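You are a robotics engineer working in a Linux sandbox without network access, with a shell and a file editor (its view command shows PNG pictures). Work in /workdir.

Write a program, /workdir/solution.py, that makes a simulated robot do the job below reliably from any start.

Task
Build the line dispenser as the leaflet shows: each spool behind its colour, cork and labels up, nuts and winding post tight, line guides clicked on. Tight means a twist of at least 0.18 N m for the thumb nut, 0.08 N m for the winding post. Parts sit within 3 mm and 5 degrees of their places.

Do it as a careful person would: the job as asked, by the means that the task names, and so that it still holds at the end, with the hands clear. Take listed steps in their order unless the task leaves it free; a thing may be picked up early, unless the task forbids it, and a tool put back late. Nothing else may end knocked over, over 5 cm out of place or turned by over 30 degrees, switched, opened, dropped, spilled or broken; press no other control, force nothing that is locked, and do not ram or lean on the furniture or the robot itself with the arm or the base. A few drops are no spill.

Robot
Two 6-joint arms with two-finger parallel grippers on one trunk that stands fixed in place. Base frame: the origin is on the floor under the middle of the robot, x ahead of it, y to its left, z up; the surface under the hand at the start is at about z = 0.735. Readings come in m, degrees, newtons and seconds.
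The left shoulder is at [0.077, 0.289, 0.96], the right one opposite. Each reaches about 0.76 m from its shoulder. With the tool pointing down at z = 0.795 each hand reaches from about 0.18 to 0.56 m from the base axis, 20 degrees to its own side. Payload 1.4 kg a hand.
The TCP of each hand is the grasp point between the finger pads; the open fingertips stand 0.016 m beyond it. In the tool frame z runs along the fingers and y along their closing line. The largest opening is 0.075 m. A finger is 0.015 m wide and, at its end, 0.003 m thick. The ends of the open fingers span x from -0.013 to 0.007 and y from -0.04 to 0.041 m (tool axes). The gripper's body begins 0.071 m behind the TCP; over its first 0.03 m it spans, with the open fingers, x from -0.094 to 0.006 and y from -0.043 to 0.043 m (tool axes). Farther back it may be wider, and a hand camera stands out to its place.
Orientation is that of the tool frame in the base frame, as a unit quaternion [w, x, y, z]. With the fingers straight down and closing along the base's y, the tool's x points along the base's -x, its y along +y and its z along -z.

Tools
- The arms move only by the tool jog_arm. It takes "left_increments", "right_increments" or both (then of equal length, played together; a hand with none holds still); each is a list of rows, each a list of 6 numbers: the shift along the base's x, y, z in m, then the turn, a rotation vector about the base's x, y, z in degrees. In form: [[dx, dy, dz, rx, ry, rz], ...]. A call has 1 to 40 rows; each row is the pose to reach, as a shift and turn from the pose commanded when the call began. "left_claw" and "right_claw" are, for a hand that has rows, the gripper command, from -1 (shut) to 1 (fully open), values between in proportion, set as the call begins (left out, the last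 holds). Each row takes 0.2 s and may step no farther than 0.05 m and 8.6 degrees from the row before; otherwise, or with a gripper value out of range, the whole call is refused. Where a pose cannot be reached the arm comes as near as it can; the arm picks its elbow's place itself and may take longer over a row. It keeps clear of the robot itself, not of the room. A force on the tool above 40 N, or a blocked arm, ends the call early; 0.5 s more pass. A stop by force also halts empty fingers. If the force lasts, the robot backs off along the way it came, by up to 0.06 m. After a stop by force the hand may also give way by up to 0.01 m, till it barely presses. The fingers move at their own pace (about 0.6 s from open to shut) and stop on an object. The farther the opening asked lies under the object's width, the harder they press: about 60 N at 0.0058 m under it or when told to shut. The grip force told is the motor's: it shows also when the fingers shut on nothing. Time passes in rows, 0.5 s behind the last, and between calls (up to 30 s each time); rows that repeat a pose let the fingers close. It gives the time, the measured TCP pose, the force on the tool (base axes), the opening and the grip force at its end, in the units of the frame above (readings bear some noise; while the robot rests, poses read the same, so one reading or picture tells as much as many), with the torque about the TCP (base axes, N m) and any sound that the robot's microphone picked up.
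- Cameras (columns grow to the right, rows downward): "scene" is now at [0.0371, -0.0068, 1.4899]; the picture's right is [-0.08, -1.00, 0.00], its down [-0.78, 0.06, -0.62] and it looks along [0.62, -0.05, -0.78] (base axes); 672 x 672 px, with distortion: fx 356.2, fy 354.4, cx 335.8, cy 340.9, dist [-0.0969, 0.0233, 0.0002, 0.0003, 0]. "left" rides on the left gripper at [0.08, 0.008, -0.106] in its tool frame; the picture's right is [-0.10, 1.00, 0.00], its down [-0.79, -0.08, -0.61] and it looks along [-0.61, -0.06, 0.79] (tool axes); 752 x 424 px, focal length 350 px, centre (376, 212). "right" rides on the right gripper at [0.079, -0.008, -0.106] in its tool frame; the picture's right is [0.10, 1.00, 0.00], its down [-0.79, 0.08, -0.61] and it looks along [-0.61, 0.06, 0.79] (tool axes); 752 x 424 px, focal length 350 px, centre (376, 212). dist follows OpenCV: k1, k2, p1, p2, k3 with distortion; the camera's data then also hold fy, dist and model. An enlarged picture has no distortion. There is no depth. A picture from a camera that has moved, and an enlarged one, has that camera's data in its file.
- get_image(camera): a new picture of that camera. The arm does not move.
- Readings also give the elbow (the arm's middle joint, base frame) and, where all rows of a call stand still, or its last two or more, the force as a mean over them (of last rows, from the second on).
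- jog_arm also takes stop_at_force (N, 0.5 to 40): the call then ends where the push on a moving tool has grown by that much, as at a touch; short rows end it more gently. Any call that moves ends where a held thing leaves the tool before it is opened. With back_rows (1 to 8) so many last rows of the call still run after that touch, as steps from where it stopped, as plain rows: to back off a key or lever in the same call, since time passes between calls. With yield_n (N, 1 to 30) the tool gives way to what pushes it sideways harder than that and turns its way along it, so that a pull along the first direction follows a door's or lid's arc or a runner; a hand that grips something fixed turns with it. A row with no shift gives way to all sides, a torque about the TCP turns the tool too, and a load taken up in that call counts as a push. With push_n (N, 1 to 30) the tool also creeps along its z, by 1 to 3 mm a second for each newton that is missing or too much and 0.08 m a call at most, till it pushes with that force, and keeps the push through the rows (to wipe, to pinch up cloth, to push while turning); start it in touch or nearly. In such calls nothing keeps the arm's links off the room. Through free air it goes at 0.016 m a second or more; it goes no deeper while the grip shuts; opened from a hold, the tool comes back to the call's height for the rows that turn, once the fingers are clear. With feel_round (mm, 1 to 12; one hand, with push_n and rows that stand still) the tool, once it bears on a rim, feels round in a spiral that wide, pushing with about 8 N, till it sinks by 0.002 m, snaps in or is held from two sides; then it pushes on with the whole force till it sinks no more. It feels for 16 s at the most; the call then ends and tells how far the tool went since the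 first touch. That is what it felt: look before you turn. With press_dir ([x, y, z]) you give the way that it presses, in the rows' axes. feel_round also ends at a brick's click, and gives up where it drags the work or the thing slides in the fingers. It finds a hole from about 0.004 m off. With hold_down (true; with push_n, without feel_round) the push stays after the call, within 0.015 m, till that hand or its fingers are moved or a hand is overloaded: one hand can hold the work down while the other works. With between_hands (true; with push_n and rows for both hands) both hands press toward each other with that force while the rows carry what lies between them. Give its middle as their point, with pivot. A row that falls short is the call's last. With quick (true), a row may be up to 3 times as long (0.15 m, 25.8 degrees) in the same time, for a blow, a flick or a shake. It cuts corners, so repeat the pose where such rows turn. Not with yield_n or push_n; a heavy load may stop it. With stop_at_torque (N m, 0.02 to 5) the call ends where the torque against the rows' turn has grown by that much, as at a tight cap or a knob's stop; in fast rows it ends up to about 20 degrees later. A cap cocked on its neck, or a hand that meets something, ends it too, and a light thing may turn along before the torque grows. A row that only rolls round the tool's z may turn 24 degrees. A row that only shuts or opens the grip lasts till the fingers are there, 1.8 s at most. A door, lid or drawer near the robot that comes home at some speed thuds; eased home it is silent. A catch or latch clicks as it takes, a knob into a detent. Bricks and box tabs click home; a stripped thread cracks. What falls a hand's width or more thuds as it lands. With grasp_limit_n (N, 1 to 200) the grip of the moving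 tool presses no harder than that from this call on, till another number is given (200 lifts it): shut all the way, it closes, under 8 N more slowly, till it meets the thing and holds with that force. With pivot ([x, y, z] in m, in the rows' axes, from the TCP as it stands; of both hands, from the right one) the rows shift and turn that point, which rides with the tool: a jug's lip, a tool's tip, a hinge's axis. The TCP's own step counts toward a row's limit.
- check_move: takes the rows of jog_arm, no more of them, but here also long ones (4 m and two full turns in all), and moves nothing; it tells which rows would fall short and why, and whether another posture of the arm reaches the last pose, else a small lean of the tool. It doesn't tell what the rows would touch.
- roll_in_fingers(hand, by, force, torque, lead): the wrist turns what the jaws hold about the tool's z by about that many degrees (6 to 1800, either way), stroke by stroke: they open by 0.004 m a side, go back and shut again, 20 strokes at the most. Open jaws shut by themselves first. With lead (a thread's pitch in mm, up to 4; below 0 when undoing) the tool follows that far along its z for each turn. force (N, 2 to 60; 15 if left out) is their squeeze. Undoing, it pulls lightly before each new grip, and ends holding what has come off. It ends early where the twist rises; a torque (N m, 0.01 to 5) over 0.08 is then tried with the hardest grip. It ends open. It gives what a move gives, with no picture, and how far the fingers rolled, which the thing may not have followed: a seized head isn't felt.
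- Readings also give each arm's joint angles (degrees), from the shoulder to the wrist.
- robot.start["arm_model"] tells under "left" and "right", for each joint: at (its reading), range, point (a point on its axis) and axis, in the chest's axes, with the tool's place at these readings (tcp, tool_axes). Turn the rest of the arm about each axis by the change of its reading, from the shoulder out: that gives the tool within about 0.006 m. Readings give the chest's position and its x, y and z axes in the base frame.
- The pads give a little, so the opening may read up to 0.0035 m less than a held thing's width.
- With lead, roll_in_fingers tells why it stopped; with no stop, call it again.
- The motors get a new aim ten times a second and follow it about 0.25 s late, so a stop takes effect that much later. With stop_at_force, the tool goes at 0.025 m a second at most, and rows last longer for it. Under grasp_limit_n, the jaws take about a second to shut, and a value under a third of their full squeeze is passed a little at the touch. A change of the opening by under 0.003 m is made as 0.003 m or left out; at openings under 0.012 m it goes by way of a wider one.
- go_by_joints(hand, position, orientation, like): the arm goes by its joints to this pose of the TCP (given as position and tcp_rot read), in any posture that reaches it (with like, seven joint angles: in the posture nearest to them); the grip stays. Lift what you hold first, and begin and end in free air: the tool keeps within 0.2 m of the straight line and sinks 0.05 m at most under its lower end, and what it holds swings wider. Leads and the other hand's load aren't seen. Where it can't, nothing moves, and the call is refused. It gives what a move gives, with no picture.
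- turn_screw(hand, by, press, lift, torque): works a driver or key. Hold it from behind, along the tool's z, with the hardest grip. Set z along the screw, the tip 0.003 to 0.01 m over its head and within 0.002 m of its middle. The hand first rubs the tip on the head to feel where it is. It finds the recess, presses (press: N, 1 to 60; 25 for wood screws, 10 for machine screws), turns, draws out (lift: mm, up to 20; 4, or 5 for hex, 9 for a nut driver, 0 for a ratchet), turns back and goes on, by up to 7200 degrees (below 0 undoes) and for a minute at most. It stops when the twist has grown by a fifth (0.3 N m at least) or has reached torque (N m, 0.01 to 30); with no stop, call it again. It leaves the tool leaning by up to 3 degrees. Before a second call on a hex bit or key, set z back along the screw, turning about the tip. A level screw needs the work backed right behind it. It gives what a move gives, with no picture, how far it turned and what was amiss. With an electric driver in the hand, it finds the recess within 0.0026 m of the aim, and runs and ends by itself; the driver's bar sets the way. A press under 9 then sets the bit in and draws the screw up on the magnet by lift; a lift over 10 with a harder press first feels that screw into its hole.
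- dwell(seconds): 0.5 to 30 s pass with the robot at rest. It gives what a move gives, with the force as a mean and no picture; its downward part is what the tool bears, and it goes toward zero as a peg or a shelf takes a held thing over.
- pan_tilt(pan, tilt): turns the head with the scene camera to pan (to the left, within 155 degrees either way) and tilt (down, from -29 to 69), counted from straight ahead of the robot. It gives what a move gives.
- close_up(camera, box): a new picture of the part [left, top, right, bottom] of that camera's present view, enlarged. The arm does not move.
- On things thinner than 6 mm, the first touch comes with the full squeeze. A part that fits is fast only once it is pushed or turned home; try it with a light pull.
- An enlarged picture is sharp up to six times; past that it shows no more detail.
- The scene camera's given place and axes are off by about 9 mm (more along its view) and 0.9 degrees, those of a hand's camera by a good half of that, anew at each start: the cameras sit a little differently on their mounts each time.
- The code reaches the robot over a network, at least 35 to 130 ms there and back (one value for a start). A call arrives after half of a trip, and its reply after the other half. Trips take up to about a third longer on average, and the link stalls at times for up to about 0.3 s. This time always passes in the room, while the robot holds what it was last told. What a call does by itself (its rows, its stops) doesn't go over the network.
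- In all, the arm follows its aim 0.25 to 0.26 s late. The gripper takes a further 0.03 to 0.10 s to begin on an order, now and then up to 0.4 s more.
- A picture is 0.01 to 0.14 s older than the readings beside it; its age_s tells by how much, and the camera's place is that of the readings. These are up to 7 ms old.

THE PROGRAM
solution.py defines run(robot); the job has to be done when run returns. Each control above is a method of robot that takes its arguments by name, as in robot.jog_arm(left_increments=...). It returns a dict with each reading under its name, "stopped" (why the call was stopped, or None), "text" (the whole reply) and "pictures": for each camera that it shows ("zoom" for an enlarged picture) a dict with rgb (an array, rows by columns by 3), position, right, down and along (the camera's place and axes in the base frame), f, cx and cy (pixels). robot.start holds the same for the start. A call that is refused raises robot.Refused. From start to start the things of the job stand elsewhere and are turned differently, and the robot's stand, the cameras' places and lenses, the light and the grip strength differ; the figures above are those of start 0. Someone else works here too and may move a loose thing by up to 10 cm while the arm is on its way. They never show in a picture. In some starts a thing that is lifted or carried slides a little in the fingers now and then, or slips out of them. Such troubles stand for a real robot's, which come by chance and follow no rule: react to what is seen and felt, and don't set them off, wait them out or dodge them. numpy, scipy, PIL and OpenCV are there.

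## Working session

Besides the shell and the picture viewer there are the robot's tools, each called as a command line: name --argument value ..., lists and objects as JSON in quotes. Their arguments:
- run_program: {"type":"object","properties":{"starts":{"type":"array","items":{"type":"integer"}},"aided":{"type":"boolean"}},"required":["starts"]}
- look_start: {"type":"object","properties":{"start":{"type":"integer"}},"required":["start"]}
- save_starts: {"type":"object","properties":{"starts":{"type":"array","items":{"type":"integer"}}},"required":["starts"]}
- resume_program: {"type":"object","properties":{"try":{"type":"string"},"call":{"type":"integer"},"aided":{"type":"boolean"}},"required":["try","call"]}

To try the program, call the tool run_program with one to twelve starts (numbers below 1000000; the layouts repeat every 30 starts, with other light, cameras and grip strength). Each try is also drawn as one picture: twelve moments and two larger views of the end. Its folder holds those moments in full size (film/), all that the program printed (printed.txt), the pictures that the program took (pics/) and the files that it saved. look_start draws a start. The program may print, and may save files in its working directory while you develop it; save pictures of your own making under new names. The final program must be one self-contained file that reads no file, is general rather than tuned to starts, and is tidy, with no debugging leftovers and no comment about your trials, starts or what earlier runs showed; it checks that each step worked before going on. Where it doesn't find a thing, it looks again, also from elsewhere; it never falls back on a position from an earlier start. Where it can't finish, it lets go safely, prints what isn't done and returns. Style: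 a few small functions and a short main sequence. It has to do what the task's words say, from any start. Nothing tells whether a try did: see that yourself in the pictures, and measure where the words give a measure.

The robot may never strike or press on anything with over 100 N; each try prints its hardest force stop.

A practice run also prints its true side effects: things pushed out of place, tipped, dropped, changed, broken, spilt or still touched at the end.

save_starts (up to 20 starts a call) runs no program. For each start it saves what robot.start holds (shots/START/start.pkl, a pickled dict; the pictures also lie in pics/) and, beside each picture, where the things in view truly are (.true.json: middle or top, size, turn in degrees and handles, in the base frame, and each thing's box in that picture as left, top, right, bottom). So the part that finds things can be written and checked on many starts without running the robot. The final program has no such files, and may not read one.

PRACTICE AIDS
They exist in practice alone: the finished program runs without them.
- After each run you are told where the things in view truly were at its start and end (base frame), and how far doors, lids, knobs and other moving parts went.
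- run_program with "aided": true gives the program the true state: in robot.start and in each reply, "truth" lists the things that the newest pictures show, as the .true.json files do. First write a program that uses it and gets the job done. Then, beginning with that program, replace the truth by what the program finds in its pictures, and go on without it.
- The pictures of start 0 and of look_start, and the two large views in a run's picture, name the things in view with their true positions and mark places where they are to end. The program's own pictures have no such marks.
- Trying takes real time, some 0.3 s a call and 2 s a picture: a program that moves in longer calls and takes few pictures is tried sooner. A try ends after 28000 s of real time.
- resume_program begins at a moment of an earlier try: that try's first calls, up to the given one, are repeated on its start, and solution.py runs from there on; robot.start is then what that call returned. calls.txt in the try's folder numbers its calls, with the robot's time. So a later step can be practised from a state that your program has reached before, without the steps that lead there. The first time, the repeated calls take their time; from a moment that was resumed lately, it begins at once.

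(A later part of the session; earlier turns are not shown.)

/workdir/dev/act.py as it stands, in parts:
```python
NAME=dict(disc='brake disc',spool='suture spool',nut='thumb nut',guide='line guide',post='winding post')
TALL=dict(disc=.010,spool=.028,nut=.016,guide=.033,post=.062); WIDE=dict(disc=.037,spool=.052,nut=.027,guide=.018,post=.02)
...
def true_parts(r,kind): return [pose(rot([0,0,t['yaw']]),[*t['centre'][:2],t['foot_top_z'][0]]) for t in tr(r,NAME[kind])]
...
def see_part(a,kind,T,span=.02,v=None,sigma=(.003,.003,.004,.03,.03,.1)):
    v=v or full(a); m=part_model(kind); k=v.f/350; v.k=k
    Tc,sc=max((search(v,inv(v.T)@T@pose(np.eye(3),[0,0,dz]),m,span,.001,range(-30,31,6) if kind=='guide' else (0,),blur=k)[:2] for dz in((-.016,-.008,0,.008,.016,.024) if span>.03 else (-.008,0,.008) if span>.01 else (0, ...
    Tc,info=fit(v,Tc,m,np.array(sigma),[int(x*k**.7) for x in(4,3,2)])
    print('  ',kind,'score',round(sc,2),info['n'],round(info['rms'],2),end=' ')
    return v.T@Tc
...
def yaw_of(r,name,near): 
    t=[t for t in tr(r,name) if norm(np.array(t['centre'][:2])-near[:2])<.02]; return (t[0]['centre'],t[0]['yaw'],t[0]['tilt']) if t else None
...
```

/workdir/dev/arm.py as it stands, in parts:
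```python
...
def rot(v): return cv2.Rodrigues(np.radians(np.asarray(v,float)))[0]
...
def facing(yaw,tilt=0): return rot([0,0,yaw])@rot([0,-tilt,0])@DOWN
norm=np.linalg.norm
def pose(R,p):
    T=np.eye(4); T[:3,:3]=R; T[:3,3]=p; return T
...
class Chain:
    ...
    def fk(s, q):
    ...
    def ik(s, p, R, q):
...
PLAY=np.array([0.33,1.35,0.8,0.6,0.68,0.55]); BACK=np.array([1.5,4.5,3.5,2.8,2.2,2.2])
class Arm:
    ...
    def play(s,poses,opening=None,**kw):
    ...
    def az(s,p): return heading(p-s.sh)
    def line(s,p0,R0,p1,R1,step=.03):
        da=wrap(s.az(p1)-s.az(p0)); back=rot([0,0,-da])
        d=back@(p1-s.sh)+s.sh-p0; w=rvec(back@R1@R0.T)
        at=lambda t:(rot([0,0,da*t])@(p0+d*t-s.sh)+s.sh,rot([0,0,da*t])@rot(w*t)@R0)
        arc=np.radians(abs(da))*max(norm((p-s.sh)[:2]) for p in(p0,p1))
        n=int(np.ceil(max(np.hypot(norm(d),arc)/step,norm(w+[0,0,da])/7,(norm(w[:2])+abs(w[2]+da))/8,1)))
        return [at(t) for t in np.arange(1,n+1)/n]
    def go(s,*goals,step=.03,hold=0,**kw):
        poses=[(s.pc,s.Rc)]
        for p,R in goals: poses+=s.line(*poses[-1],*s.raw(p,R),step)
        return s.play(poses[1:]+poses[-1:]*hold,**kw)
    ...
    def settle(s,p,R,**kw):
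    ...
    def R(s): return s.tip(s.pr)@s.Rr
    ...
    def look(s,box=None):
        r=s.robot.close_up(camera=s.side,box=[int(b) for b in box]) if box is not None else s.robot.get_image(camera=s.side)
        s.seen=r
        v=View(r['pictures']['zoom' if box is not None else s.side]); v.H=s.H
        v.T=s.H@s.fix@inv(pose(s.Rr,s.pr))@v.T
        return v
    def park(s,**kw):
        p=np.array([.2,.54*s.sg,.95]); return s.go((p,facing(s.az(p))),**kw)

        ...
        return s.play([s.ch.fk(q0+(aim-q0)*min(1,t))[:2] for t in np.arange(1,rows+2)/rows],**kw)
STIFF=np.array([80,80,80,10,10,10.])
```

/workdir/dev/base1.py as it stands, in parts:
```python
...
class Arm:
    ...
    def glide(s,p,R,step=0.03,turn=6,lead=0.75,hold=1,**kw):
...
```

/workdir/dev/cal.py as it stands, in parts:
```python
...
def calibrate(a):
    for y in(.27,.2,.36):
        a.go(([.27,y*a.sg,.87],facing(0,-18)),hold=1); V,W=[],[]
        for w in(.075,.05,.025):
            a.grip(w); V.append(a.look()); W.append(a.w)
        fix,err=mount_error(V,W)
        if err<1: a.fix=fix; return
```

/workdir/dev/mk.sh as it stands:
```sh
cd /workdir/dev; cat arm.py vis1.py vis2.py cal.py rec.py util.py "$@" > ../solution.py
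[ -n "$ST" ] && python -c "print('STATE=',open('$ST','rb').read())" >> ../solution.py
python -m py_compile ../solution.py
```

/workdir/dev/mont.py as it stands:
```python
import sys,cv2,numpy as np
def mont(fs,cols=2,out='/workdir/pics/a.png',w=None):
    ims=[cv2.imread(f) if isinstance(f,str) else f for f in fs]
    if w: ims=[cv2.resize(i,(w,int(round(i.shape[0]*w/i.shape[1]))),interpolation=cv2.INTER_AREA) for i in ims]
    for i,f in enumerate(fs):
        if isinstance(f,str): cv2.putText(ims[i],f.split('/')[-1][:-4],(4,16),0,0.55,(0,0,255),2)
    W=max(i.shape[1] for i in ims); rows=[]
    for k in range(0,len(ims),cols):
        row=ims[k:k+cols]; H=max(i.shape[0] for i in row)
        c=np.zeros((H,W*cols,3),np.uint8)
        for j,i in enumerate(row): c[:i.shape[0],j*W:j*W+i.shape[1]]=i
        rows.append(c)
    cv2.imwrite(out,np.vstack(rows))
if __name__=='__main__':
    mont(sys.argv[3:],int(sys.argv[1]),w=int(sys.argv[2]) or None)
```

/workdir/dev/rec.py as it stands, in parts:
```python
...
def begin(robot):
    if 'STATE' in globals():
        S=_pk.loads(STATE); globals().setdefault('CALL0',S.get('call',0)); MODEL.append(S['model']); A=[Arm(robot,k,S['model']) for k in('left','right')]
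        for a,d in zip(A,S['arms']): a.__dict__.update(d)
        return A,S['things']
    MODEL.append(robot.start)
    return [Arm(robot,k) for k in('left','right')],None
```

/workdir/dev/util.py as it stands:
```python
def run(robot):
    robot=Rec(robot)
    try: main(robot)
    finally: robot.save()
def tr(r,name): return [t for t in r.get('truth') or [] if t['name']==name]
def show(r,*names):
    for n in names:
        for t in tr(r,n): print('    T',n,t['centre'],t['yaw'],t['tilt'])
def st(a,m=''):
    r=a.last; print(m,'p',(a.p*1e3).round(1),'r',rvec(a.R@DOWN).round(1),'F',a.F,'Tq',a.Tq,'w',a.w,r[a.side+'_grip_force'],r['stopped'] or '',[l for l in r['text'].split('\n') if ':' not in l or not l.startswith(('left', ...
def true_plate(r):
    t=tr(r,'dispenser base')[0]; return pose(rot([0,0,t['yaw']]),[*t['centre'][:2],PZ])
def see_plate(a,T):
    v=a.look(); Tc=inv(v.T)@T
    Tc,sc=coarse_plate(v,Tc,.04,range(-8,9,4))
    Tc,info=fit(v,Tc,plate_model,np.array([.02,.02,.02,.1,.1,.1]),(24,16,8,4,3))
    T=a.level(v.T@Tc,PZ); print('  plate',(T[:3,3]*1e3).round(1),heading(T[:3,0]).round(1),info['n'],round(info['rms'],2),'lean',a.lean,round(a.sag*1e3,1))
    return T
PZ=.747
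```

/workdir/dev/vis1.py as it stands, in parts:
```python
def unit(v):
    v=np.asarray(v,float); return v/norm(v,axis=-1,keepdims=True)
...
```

run_program --starts '[20,22]' --aided true

```text
start 20: the program ran to its end; ended at 53 s after 45 calls; force stops 0; side effects: none; picture: runs/023_start20/film.png
truly, at the start (base frame, m): dispenser base middle [0.653, 0.091, 0.769], turned -82.0 degrees; brake disc middle [0.795, 0.249, 0.74], turned 159.0 degrees; suture spool middle [0.596, 0.355, 0.749], turned -103.0 degrees; brake disc middle [0.464, 0.013, 0.74], turned 59.0 degrees; suture spool middle [0.692, 0.329, 0.749], turned -92.0 degrees; brake disc middle [0.383, 0.196, 0.74], turned -100.0 degrees; suture spool middle [0.502, 0.3, 0.749], turned -50.0 degrees; thumb nut middle [0.625, -0.218, 0.747], turned -35.0 degrees; line guide middle [0.551, -0.166, 0.755], turned -117.0 degrees; thumb nut middle [0.585, -0.275, 0.747], turned -35.0 degrees; line guide middle [0.521, -0.209, 0.755], turned -137.0 degrees; thumb nut middle [0.545, -0.333, 0.747], turned -35.0 degrees; line guide middle [0.492, -0.252, 0.755], turned -120.0 degrees; winding post middle [0.466, -0.296, 0.77], turned -35.0 degrees; fittings tray middle [0.541, -0.251, 0.74], turned -125.0 degrees
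truly, at the end (base frame, m): dispenser base middle [0.575, 0.097, 0.769], turned -50.0 degrees; brake disc middle [0.795, 0.249, 0.74], turned 159.0 degrees; suture spool middle [0.596, 0.355, 0.749], turned -103.0 degrees; brake disc middle [0.464, 0.013, 0.74], turned 59.0 degrees; suture spool middle [0.692, 0.329, 0.749], turned -92.0 degrees; brake disc middle [0.383, 0.196, 0.74], turned -100.0 degrees; suture spool middle [0.502, 0.3, 0.749], turned -50.0 degrees; thumb nut middle [0.625, -0.218, 0.747], turned -35.0 degrees; line guide middle [0.551, -0.166, 0.755], turned -117.0 degrees; thumb nut middle [0.585, -0.275, 0.747], turned -35.0 degrees; line guide middle [0.521, -0.209, 0.755], turned -137.0 degrees; thumb nut middle [0.545, -0.333, 0.747], turned -35.0 degrees; line guide middle [0.492, -0.252, 0.755], turned -120.0 degrees; winding post middle [0.466, -0.296, 0.77], turned -35.0 degrees; leaflet middle [0.869, -0.021, 0.868], turned -93.0 degrees
  cal [ 2.03 -0.8   3.13  0.03  0.31 -0.12] 6 [-0.2 -0.   0.2  0.   0.2  0.  -0.1 -0.   0.1  0.1 -0.4 -0.1]
disc [0.8  0.25 0.73]
RESYNC None ['left hand out of reach, approached as far as the arm can: row 10 (row 10: joint 4 at its end (1 is at the shoulder); short by 0.006 m and 0.0 degrees)']
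 p [724.8 256.1 823.4] r [ 45.7 -47.2 -83.5] F [ 0.1 -0.4  1.9] Tq [-0.01  0.07  0.05] w 0.02 0.0  []
   disc score 0.81 81 0.47 [794.1 247.6 735. ] lean [-1.51  0.14  0.  ] -8.8
 p [752.2 251.9 796.2] r [ 45.8 -48.3 -83.8] F [-7.9  1.   1.8] Tq [-0.03 -0.05  0.03] w 0.02 0.0  []
   disc score 0.8 87 0.54 [793.  247.8 735. ] lean [-2.14  0.14  0.  ] -7.8
   disc score 0.55 80 0.49 [792.1 243.2 735. ] lean [-2.12  1.13  0.  ] -6.4
e [-0.75 12.64  0.21] [  8.45  80.81  47.87  -6.96  96.3  -89.99]
   disc score 0.6 86 0.44 [792.6 242.4 735. ] lean [-1.7   1.05  0.  ] -6.5
e [-0.65  9.86  1.61] [  8.83  80.83  48.8   -9.39  96.75 -89.54]
   disc score 0.64 88 0.47 [792.5 242.9 735. ] lean [-1.64  1.07  0.  ] -6.3
e [ 0.03  1.12 -0.34] [  9.43  81.52  47.9   -9.37  96.53 -88.93]
 p [774.2 244.6 763.2] r [ 45.8 -47.8 -83.9] F [-8.   2.3  4.2] Tq [-0.08  0.2  -0.16] w 0.0 8.6  []
 p [772.2 246.9 755.4] r [ 44.9 -47.7 -83. ] F [-0.5  1.9  6.5] Tq [-0.22  0.46 -0.04] w 0.0 8.9  []
([0.795, 0.249, 0.74], 159.0, 0)
1 p [762.9 249.2 761. ] r [ 46.8 -51.2 -79.8] F [18.1 -1.9  0.8] Tq [-0.21  0.96  1.13] w 0.0 8.3  []
[([0.795, 0.249, 0.74], 0)]
2 p [748.6 250.6 768.2] r [ 48.2 -52.8 -78.7] F [18.  -2.  -1.2] Tq [-0.04  0.3   1.2 ] w 0.0 7.7  []
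[([0.795, 0.249, 0.74], 0)]
3 p [729.8 253.1 767.8] r [ 48.3 -52.6 -78.5] F [16.2 -1.9 -0.4] Tq [-0.12  0.22  0.98] w 0.0 8.5  []
[([0.795, 0.249, 0.74], 0)]
4 p [711.6 254.7 768.2] r [ 48.4 -52.5 -78.5] F [16.7 -1.9  0.1] Tq [-0.07  0.23  1.12] w 0.0 8.5  []
[([0.795, 0.249, 0.74], 0)]
5 p [692.4 255.  768.4] r [ 48.4 -52.6 -78.4] F [17.1 -1.9 -0.6] Tq [-0.04  0.08  1.35] w 0.0 8.7  []
[([0.795, 0.249, 0.74], 0)]
6 p [674.1 255.4 768.3] r [ 48.4 -52.5 -78.5] F [15.1 -2.2 -2.1] Tq [0.09 0.08 1.22] w 0.0 8.6  []
[([0.795, 0.249, 0.74], 0)]
7 p [654.4 256.  767.1] r [ 48.3 -52.7 -78.4] F [16.3 -2.7 -2.2] Tq [0.02 0.07 1.34] w 0.0 8.1  []
[([0.795, 0.249, 0.74], 0)]
8 p [636.4 256.6 767. ] r [ 48.3 -52.7 -78.2] F [16.8 -3.1 -2.2] Tq [0.04 0.01 1.46] w 0.0 8.4  []
[]

start 22: the program ran to its end; ended at 50 s after 45 calls; force stops 0; side effects: none; picture: runs/023_start22/film.png
truly, at the start (base frame, m): dispenser base middle [0.386, 0.122, 0.769], turned 25.0 degrees; brake disc middle [0.425, 0.339, 0.74], turned -98.0 degrees; suture spool middle [0.595, 0.456, 0.749], turned -134.0 degrees; brake disc middle [0.549, 0.317, 0.74], turned 121.0 degrees; suture spool middle [0.768, 0.453, 0.749], turned -60.0 degrees; brake disc middle [0.629, 0.293, 0.74], turned -59.0 degrees; suture spool middle [0.495, 0.436, 0.749], turned -79.0 degrees; thumb nut middle [0.501, -0.082, 0.747], turned 27.0 degrees; line guide middle [0.421, -0.123, 0.755], turned -55.0 degrees; thumb nut middle [0.533, -0.144, 0.747], turned 27.0 degrees; line guide middle [0.445, -0.169, 0.755], turned -75.0 degrees; thumb nut middle [0.565, -0.206, 0.747], turned 27.0 degrees; line guide middle [0.468, -0.215, 0.755], turned -58.0 degrees; winding post middle [0.496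, -0.258, 0.77], turned 27.0 degrees; fittings tray middle [0.491, -0.171, 0.74], turned -63.0 degrees
truly, at the end (base frame, m): dispenser base middle [0.386, 0.122, 0.769], turned 25.0 degrees; brake disc middle [0.425, 0.339, 0.74], turned -98.0 degrees; suture spool middle [0.595, 0.456, 0.749], turned -134.0 degrees; brake disc middle [0.549, 0.317, 0.74], turned 121.0 degrees; suture spool middle [0.783, 0.458, 0.749], turned -50.0 degrees; brake disc middle [0.629, 0.293, 0.74], turned -59.0 degrees; suture spool middle [0.495, 0.436, 0.749], turned -79.0 degrees; thumb nut middle [0.501, -0.082, 0.747], turned 27.0 degrees; line guide middle [0.421, -0.123, 0.755], turned -55.0 degrees; thumb nut middle [0.533, -0.144, 0.747], turned 27.0 degrees; line guide middle [0.445, -0.169, 0.755], turned -75.0 degrees; thumb nut middle [0.565, -0.206, 0.747], turned 27.0 degrees; line guide middle [0.468, -0.215, 0.755], turned -58.0 degrees; winding post middle [0.496, -0.258, 0.77], turned 27.0 degrees; tissue box middle [0.257, -0.835, 0.886], turned 176.0 degrees; leaflet middle [0.882, 0.184, 0.868], turned -90.0 degrees
 []
   spool score 0.89 78 0.57 [766.8 458.1 735. ] lean [1.57 2.46 0.  ] 0.1
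 p [707.9 449.  799. ] r [ 44.8 -32.7 -71.5] F [-5.3 -0.9  2.2] Tq [0.   0.05 0.06] w 0.0201 0.1  []
   spool score 0.87 78 0.69 [766.4 459.6 735. ] lean [3.35 1.98 0.  ] -2.2
   spool score 0.7 71 0.55 [768.8 454.9 735. ] lean [4.15 1.19 0.  ] -3.4
e [-10.38   8.54  -8.59] [ -8.95  73.45  58.45  -6.34  92.48 -85.98]
   spool score 0.72 73 0.56 [770.7 455.1 735. ] lean [3.95 1.48 0.  ] -3.0
e [-8.62  2.01 -7.7 ] [ -8.47  74.11  55.96  -3.72  92.12 -84.7 ]
   spool score 0.71 74 0.59 [770.8 455.1 735. ] lean [3.96 1.23 0.  ] -3.4
e [ -7.     2.31 -10.12] [ -8.49  74.89  54.86  -3.41  92.03 -84.86]
RESYNC stopped in row 4 (left hand): the held thing left the tool; the commanded pose is now the measured one []
 p [737.5 452.5 761. ] r [ 45.1 -34.2 -71.2] F [-0.4 -0.2  0.2] Tq [ 0.   -0.01 -0.01] w 0.0004 0.0 stopped in row 4 (left hand): the held thing left the tool; the commanded pose is now the measured one ['stopped in row 4 (left hand): the held thing left the tool; the commanded pose is now the measured one']
 p [731.2 449.1 747.8] r [ 41.4 -32.3 -71.6] F [-8.5 -1.1  4.7] Tq [ 0.07 -0.04  0.04] w 0.0 0.0  []
([0.783, 0.458, 0.749], -50.0, 0)
1 p [723.4 446.3 748.3] r [ 42.9 -34.5 -71.3] F [ 8.8  2.4 -0.2] Tq [ 0.05 -0.02  0.04] w 0.0 0.1  []
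[([0.595, 0.456, 0.749], 0), ([0.783, 0.458, 0.749], 0)]
2 p [704.9 442.  748.2] r [ 42.7 -34.7 -71.4] F [7.8 2.6 0.5] Tq [ 0.01 -0.01  0.01] w 0.0 0.1  []
[([0.595, 0.456, 0.749], 0), ([0.783, 0.458, 0.749], 0)]
3 p [686.2 438.5 747.8] r [ 42.6 -34.7 -71.4] F [5.9 2.7 0.2] Tq [ 0.01 -0.02 -0.06] w 0.0 0.1  []
[([0.595, 0.456, 0.749], 0), ([0.783, 0.458, 0.749], 0)]
4 p [665.3 434.5 747.9] r [ 42.2 -34.5 -71.5] F [6.7 1.1 0.6] Tq [ 0.02  0.   -0.03] w 0.0 0.1  []
[([0.595, 0.456, 0.749], 0), ([0.783, 0.458, 0.749], 0)]
5 p [646.  429.9 747.9] r [ 41.9 -34.3 -71.5] F [6.  1.8 0. ] Tq [ 0.02 -0.01 -0.03] w 0.0 0.1  []
[([0.595, 0.456, 0.749], 0), ([0.783, 0.458, 0.749], 0)]
6 p [628.  424.4 747.7] r [ 41.9 -34.6 -71.4] F [ 4.6  1.5 -0.4] Tq [-0.11  0.19 -0.03] w 0.0 0.1  []
[([0.595, 0.456, 0.749], 0), ([0.495, 0.436, 0.749], 0)]
7 p [607.3 419.6 747.8] r [ 41.5 -34.3 -71.7] F [ 5.5  2.3 -0.4] Tq [ 0.02  0.02 -0.01] w 0.0 0.1  []
[([0.595, 0.456, 0.749], 0), ([0.495, 0.436, 0.749], 0)]
8 p [586.3 415.8 747.6] r [ 41.3 -34.2 -71.8] F [ 5.1  1.4 -1.6] Tq [ 0.02  0.01 -0.03] w 0.0 0.0  []
[([0.595, 0.456, 0.749], 0), ([0.495, 0.436, 0.749], 0)]
```

```bash
cd /workdir/runs/023_start20/pics; ls *left.png | tr '\n' ' '; python /workdir/dev/mont.py 3 500 $(ls *left.png | sed -n '6p;9p;11p;13p') $(ls ../../023_start22/pics/*left.png | sed -n '7p;9p;10p;11p;13p')
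```

```text
000_left.png 008_left.png 011_left.png 013_left.png 017_left.png 019_left.png 022_left.png 024_left.png 027_left.png 030_left.png 032_left.png 035_left.png 037_left.png 039_left.png 042_left.png 044_left.png 046_left.png 049_left.png 051_left.png 053_left.png 
```

View /workdir/pics/a.png

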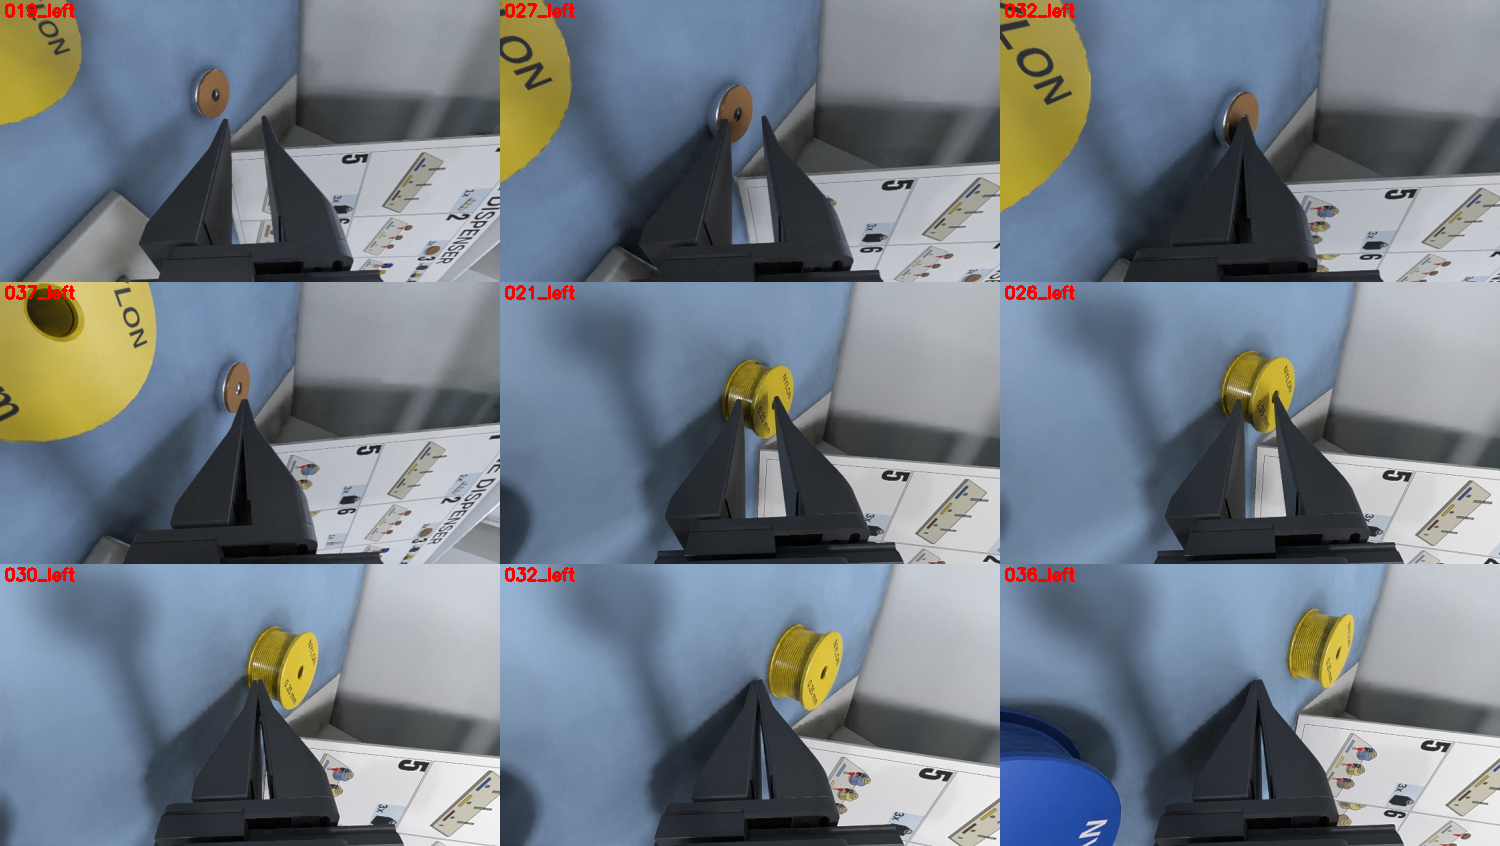

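```bash
cd /workdir/dev; python - <<'E'
s=open('arm.py').read()
s=s.replace("STIFF=np.array","""    def glide(s,d,push=(0,0,0),step=.008,**kw):
        d=np.asarray(d,float); q=s.q; poses=[]
        for t in np.linspace(0,1,int(norm(d)/step)+2):
            p=s.pr+d*t; q=s.ch.ik(p,s.Rr,q); J=s.ch.fk(q)[2]
            way=np.tanh(np.linalg.solve(J,np.r_[unit(d),0,0,0])*2)
            poses.append(s.ch.fk(q+way*PLAY+np.degrees(J[:3].T@push/STIFF))[:2])
        return s.play(s.line(s.pc,s.Rc,*poses[0],.012)+poses[1:],**kw)
STIFF=np.array""")
open('arm.py','w').write(s)
E
cat > e20.py <<'E'
def spot(a,kind,T,span):
    S=see_part(a,kind,T,span,sigma=(.003,.003,.004,.01,.01,.1)); a.sag+=T[2,3]-S[2,3]; print((S[:3,3]*1e3).round(1),a.sag); return pose(np.eye(3),[*S[:2,3],T[2,3]])
def rake(a,kind,T,t,roll,f):
    c=T[:3,3]; az=a.az(c); u=rot([0,0,az])[:,0]; R=facing(az,t)@rot([0,0,roll])
    tip=lambda T,h:T[:3,3]-u*.004+UP*(TALL[kind]+h)-R[:,2]*.014
    p=tip(T,.08)-u*.06; a.go((np.r_[p[:2]-u[:2]*.12,.92],facing(az,20)),(p,R),opening=0.004)
    a.go((tip(T,.06)-u*.03,R),hold=1); st(a); T=spot(a,kind,T,.04)
    for i in range(4):
        a.settle(tip(T,.025),R); T=spot(a,kind,T,.012); e=a.p-tip(T,.025); print('e',e*1e3,a.q,a.lag)
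        if norm(e)<.005: break
    a.glide(tip(T,-.002)-a.p); st(a); a.look()
    a.glide([0,0,-.002],push=-f*UP); st(a); a.look(); print(yaw_of(a.seen,NAME[kind],c))
    for k in range(4):
        a.glide(-u*.03,push=-f*UP-u*f*.5); st(a,k); a.look(); print([(x['centre'],x['tilt']) for x in tr(a.seen,NAME[kind]) if norm(np.array(x['centre'])-a.p)<.1])
    a.glide([0,0,.06]); a.look(); st(a)
def main(robot):
    (L,R),W=begin(robot); R.park(); L.park(); r=robot.pan_tilt(pan=0,tilt=58); r=robot.get_image(camera='scene'); a=L; calibrate(a)
    kind,T=max(((k,T) for k in('disc','spool') for T in true_parts(r,k)),key=lambda x:norm((x[1][:3,3]-a.sh)[:2])); print(kind,T[:3,3])
    rake(a,kind,T,55 if kind=='disc' else 52,-90 if kind=='disc' else 90,4)
E
sh mk.sh act.py e20.py
```

```text
(no output)
```

run_program --starts '[6,22]' --aided true

```text
start 6: the program ran to its end; ended at 44 s after 32 calls; force stops 0; side effects: none; picture: runs/024_start6/film.png
truly, at the start (base frame, m): dispenser base middle [0.324, -0.022, 0.769], turned -15.0 degrees; brake disc middle [0.589, 0.014, 0.74], turned 147.0 degrees; suture spool middle [0.4, 0.219, 0.749], turned -126.0 degrees; brake disc middle [0.721, 0.393, 0.74], turned 161.0 degrees; suture spool middle [0.593, 0.226, 0.749], turned -124.0 degrees; brake disc middle [0.575, 0.326, 0.74], turned -15.0 degrees; suture spool middle [0.5, 0.285, 0.749], turned -31.0 degrees; thumb nut middle [0.496, -0.279, 0.747], turned -30.0 degrees; line guide middle [0.418, -0.234, 0.755], turned -112.0 degrees; thumb nut middle [0.461, -0.34, 0.747], turned -30.0 degrees; line guide middle [0.392, -0.279, 0.755], turned -132.0 degrees; thumb nut middle [0.426, -0.4, 0.747], turned -30.0 degrees; line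 guide middle [0.366, -0.324, 0.755], turned -115.0 degrees; winding post middle [0.345, -0.37, 0.77], turned -30.0 degrees; fittings tray middle [0.415, -0.319, 0.74], turned -120.0 degrees
truly, at the end (base frame, m): dispenser base middle [0.324, -0.022, 0.769], turned -15.0 degrees; brake disc middle [0.589, 0.014, 0.74], turned 147.0 degrees; suture spool middle [0.4, 0.219, 0.749], turned -126.0 degrees; brake disc middle [0.702, 0.389, 0.74], turned 161.0 degrees; suture spool middle [0.593, 0.226, 0.749], turned -124.0 degrees; brake disc middle [0.575, 0.326, 0.74], turned -15.0 degrees; suture spool middle [0.5, 0.285, 0.749], turned -31.0 degrees; thumb nut middle [0.496, -0.279, 0.747], turned -30.0 degrees; line guide middle [0.418, -0.234, 0.755], turned -112.0 degrees; thumb nut middle [0.461, -0.34, 0.747], turned -30.0 degrees; line guide middle [0.392, -0.279, 0.755], turned -132.0 degrees; thumb nut middle [0.426, -0.4, 0.747], turned -30.0 degrees; line guide middle [0.366, -0.324, 0.755], turned -115.0 degrees; winding post middle [0.345, -0.37, 0.77], turned -30.0 degrees; fittings tray middle [0.415, -0.319, 0.74], turned -120.0 degrees; tissue box middle [0.207, -0.985, 0.886], turned 176.0 degrees
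  cal [ 1.35  2.65 -3.43 -0.07  0.24  0.11] 6 [-0.   0.1  0.2  0.2 -0.1  0.  -0.1 -0.2  0.4 -0.1 -0.5 -0.1]
disc [0.72 0.39 0.73]
 p [675.9 388.1 824.4] r [-41.7 -47.8  88.4] F [-5.9 -0.3  1.5] Tq [ 0.02 -0.09 -0.04] w 0.004 0.1  []
   disc score 0.73 76 0.61 [720.4 391.2 741. ] -0.005989487298265428
   disc score 0.73 43 0.66 [716.4 384.9 736. ] -0.0069720988420103325
e [ 1.78  5.71 -4.  ] [-12.72  63.83  77.82 -15.78  86.11  87.11] [0.33 1.35 0.85 0.94 0.7  0.65]
   disc score 0.72 51 0.68 [717.8 385.3 733.7] -0.0056276210529385695
e [-3.7  -0.11  0.04] [-12.17  62.43  80.28 -17.06  86.73  87.45] [0.35 1.49 1.03 1.19 0.65 0.74]
 p [702.  383.9 756.7] r [-40.3 -46.7  89.5] F [-5.4 -1.2  3.8] Tq [ 0.    0.06 -0.04] w 0.004 0.0  []
 p [701.6 385.3 754.4] r [-40.1 -46.7  89.5] F [-4.5 -0.2  7.6] Tq [0.01 0.08 0.03] w 0.0038 0.0  []
([0.724, 0.394, 0.74], 161.0, 0)
0 p [673.8 380.2 755.2] r [-40.2 -46.9  89.6] F [4.1 1.8 1.8] Tq [0.02 0.   0.04] w 0.0036 0.0  []
[([0.701, 0.389, 0.74], 0)]
1 p [641.7 373.9 745.8] r [-39.1 -45.6  89.7] F [6.2 0.1 0.7] Tq [ 0.04  0.15 -0.09] w 0.0037 0.0  []
[([0.702, 0.389, 0.74], 0), ([0.575, 0.326, 0.74], 0)]
2 p [613.  368.1 745.4] r [-39.1 -45.9  89.6] F [5.4 1.5 0.9] Tq [ 0.03  0.   -0.02] w 0.0036 0.0  []
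[([0.702, 0.389, 0.74], 0), ([0.575, 0.326, 0.74], 0)]
3 p [584.2 362.9 745.1] r [-38.9 -46.1  89.2] F [4.9 0.8 0. ] Tq [ 0.03 -0.14  0.02] w 0.0036 0.1  []
[([0.575, 0.326, 0.74], 0)]
 p [589.7 363.3 812.1] r [-39.9 -47.1  88.7] F [ 2.7  1.  -2.2] Tq [ 0.02 -0.08  0.01] w 0.004 0.2  []

start 22: the program ran to its end; ended at 37 s after 30 calls; force stops 0; side effects: none; picture: runs/024_start22/film.png
truly, at the start (base frame, m): dispenser base middle [0.386, 0.122, 0.769], turned 25.0 degrees; brake disc middle [0.425, 0.339, 0.74], turned -98.0 degrees; suture spool middle [0.595, 0.456, 0.749], turned -134.0 degrees; brake disc middle [0.549, 0.317, 0.74], turned 121.0 degrees; suture spool middle [0.768, 0.453, 0.749], turned -60.0 degrees; brake disc middle [0.629, 0.293, 0.74], turned -59.0 degrees; suture spool middle [0.495, 0.436, 0.749], turned -79.0 degrees; thumb nut middle [0.501, -0.082, 0.747], turned 27.0 degrees; line guide middle [0.421, -0.123, 0.755], turned -55.0 degrees; thumb nut middle [0.533, -0.144, 0.747], turned 27.0 degrees; line guide middle [0.445, -0.169, 0.755], turned -75.0 degrees; thumb nut middle [0.565, -0.206, 0.747], turned 27.0 degrees; line guide middle [0.468, -0.215, 0.755], turned -58.0 degrees; winding post middle [0.496, -0.258, 0.77], turned 27.0 degrees; fittings tray middle [0.491, -0.171, 0.74], turned -63.0 degrees
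truly, at the end (base frame, m): dispenser base middle [0.386, 0.122, 0.769], turned 25.0 degrees; brake disc middle [0.425, 0.339, 0.74], turned -98.0 degrees; suture spool middle [0.595, 0.456, 0.749], turned -134.0 degrees; brake disc middle [0.549, 0.317, 0.74], turned 121.0 degrees; suture spool middle [0.648, 0.435, 0.749], turned -61.0 degrees; brake disc middle [0.629, 0.293, 0.74], turned -59.0 degrees; suture spool middle [0.495, 0.436, 0.749], turned -79.0 degrees; thumb nut middle [0.501, -0.082, 0.747], turned 27.0 degrees; line guide middle [0.421, -0.123, 0.755], turned -55.0 degrees; thumb nut middle [0.533, -0.144, 0.747], turned 27.0 degrees; line guide middle [0.445, -0.169, 0.755], turned -75.0 degrees; thumb nut middle [0.565, -0.206, 0.747], turned 27.0 degrees; line guide middle [0.468, -0.215, 0.755], turned -58.0 degrees; winding post middle [0.496, -0.258, 0.77], turned 27.0 degrees; tissue box middle [0.257, -0.835, 0.886], turned 176.0 degrees; leaflet middle [0.882, 0.184, 0.868], turned -90.0 degrees
  cal [-6.35 -0.4  -1.48  0.03  0.3  -0.44] 6 [91.3 61.4  0.   0.1 -0.6 -0.4  0.2  0.2 -0.2 -0.1 -0.1 -0.4]
spool [0.77 0.45 0.73]
 p [723.5 440.6 843.9] r [ 44.7 -35.9 -71. ] F [-8.9 -1.8  0.5] Tq [ 0.02 -0.11  0.05] w 0.0042 0.0  []
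   spool score 0.88 64 0.55 [769.2 454.9 736.3] -0.0013425800220577822
   spool score 0.79 58 0.68 [768.4 453.  736. ] -0.0023412607428945353
e [-1.36  2.12 -3.16] [ -8.05  78.82  40.     9.86  93.22 -87.8 ] [0.36 1.5  1.14 0.72 0.72 0.74]
 p [752.8 451.7 776.5] r [ 43.6 -34.9 -72.4] F [-10.6  -1.6   3.1] Tq [-0.05  0.08 -0.01] w 0.0042 0.1  []
 p [752.4 452.9 774.5] r [ 43.5 -35.  -72.4] F [0.5 0.1 5.3] Tq [-0.03  0.03 -0.02] w 0.0038 0.0  []
([0.769, 0.453, 0.749], -60.0, 0)
0 p [722.1 448.3 774.7] r [ 43.4 -34.9 -72.3] F [7.2 0.8 3.3] Tq [ 0.02 -0.04 -0.06] w 0.0034 0.1  []
[([0.739, 0.449, 0.749], 0)]
1 p [691.6 443.7 775. ] r [ 43.3 -34.7 -72.4] F [5.6 1.7 3.3] Tq [ 0.    0.   -0.04] w 0.0034 0.0  []
[([0.709, 0.444, 0.749], 0)]
2 p [661.4 439.  774.8] r [ 43.2 -34.6 -72.4] F [5.1 0.9 2.1] Tq [-0.01 -0.04 -0.03] w 0.0034 0.1  []
[([0.595, 0.456, 0.749], 0), ([0.679, 0.44, 0.749], 0)]
3 p [629.7 434.8 774.4] r [ 43.  -34.5 -72.4] F [4.7 0.7 2.8] Tq [-0.05  0.02 -0.01] w 0.0034 0.0  []
[([0.595, 0.456, 0.749], 0), ([0.648, 0.435, 0.749], 0)]
 p [631.9 435.3 836.9] r [ 43.8 -35.1 -72.2] F [ 1.7  0.8 -1.8] Tq [ 0.02 -0.03 -0.02] w 0.0042 0.0  []
```

```bash
cd /workdir/dev; cat > e21.py <<'E'
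def main(robot):
    (L,R),W=begin(robot); R.park(); L.park(); r=robot.pan_tilt(pan=0,tilt=58)
    for box in([40,150,360,470],[312,150,632,470]): robot.close_up(camera='scene',box=box)
E
sh mk.sh act.py e21.py
```

```text
(no output)
```

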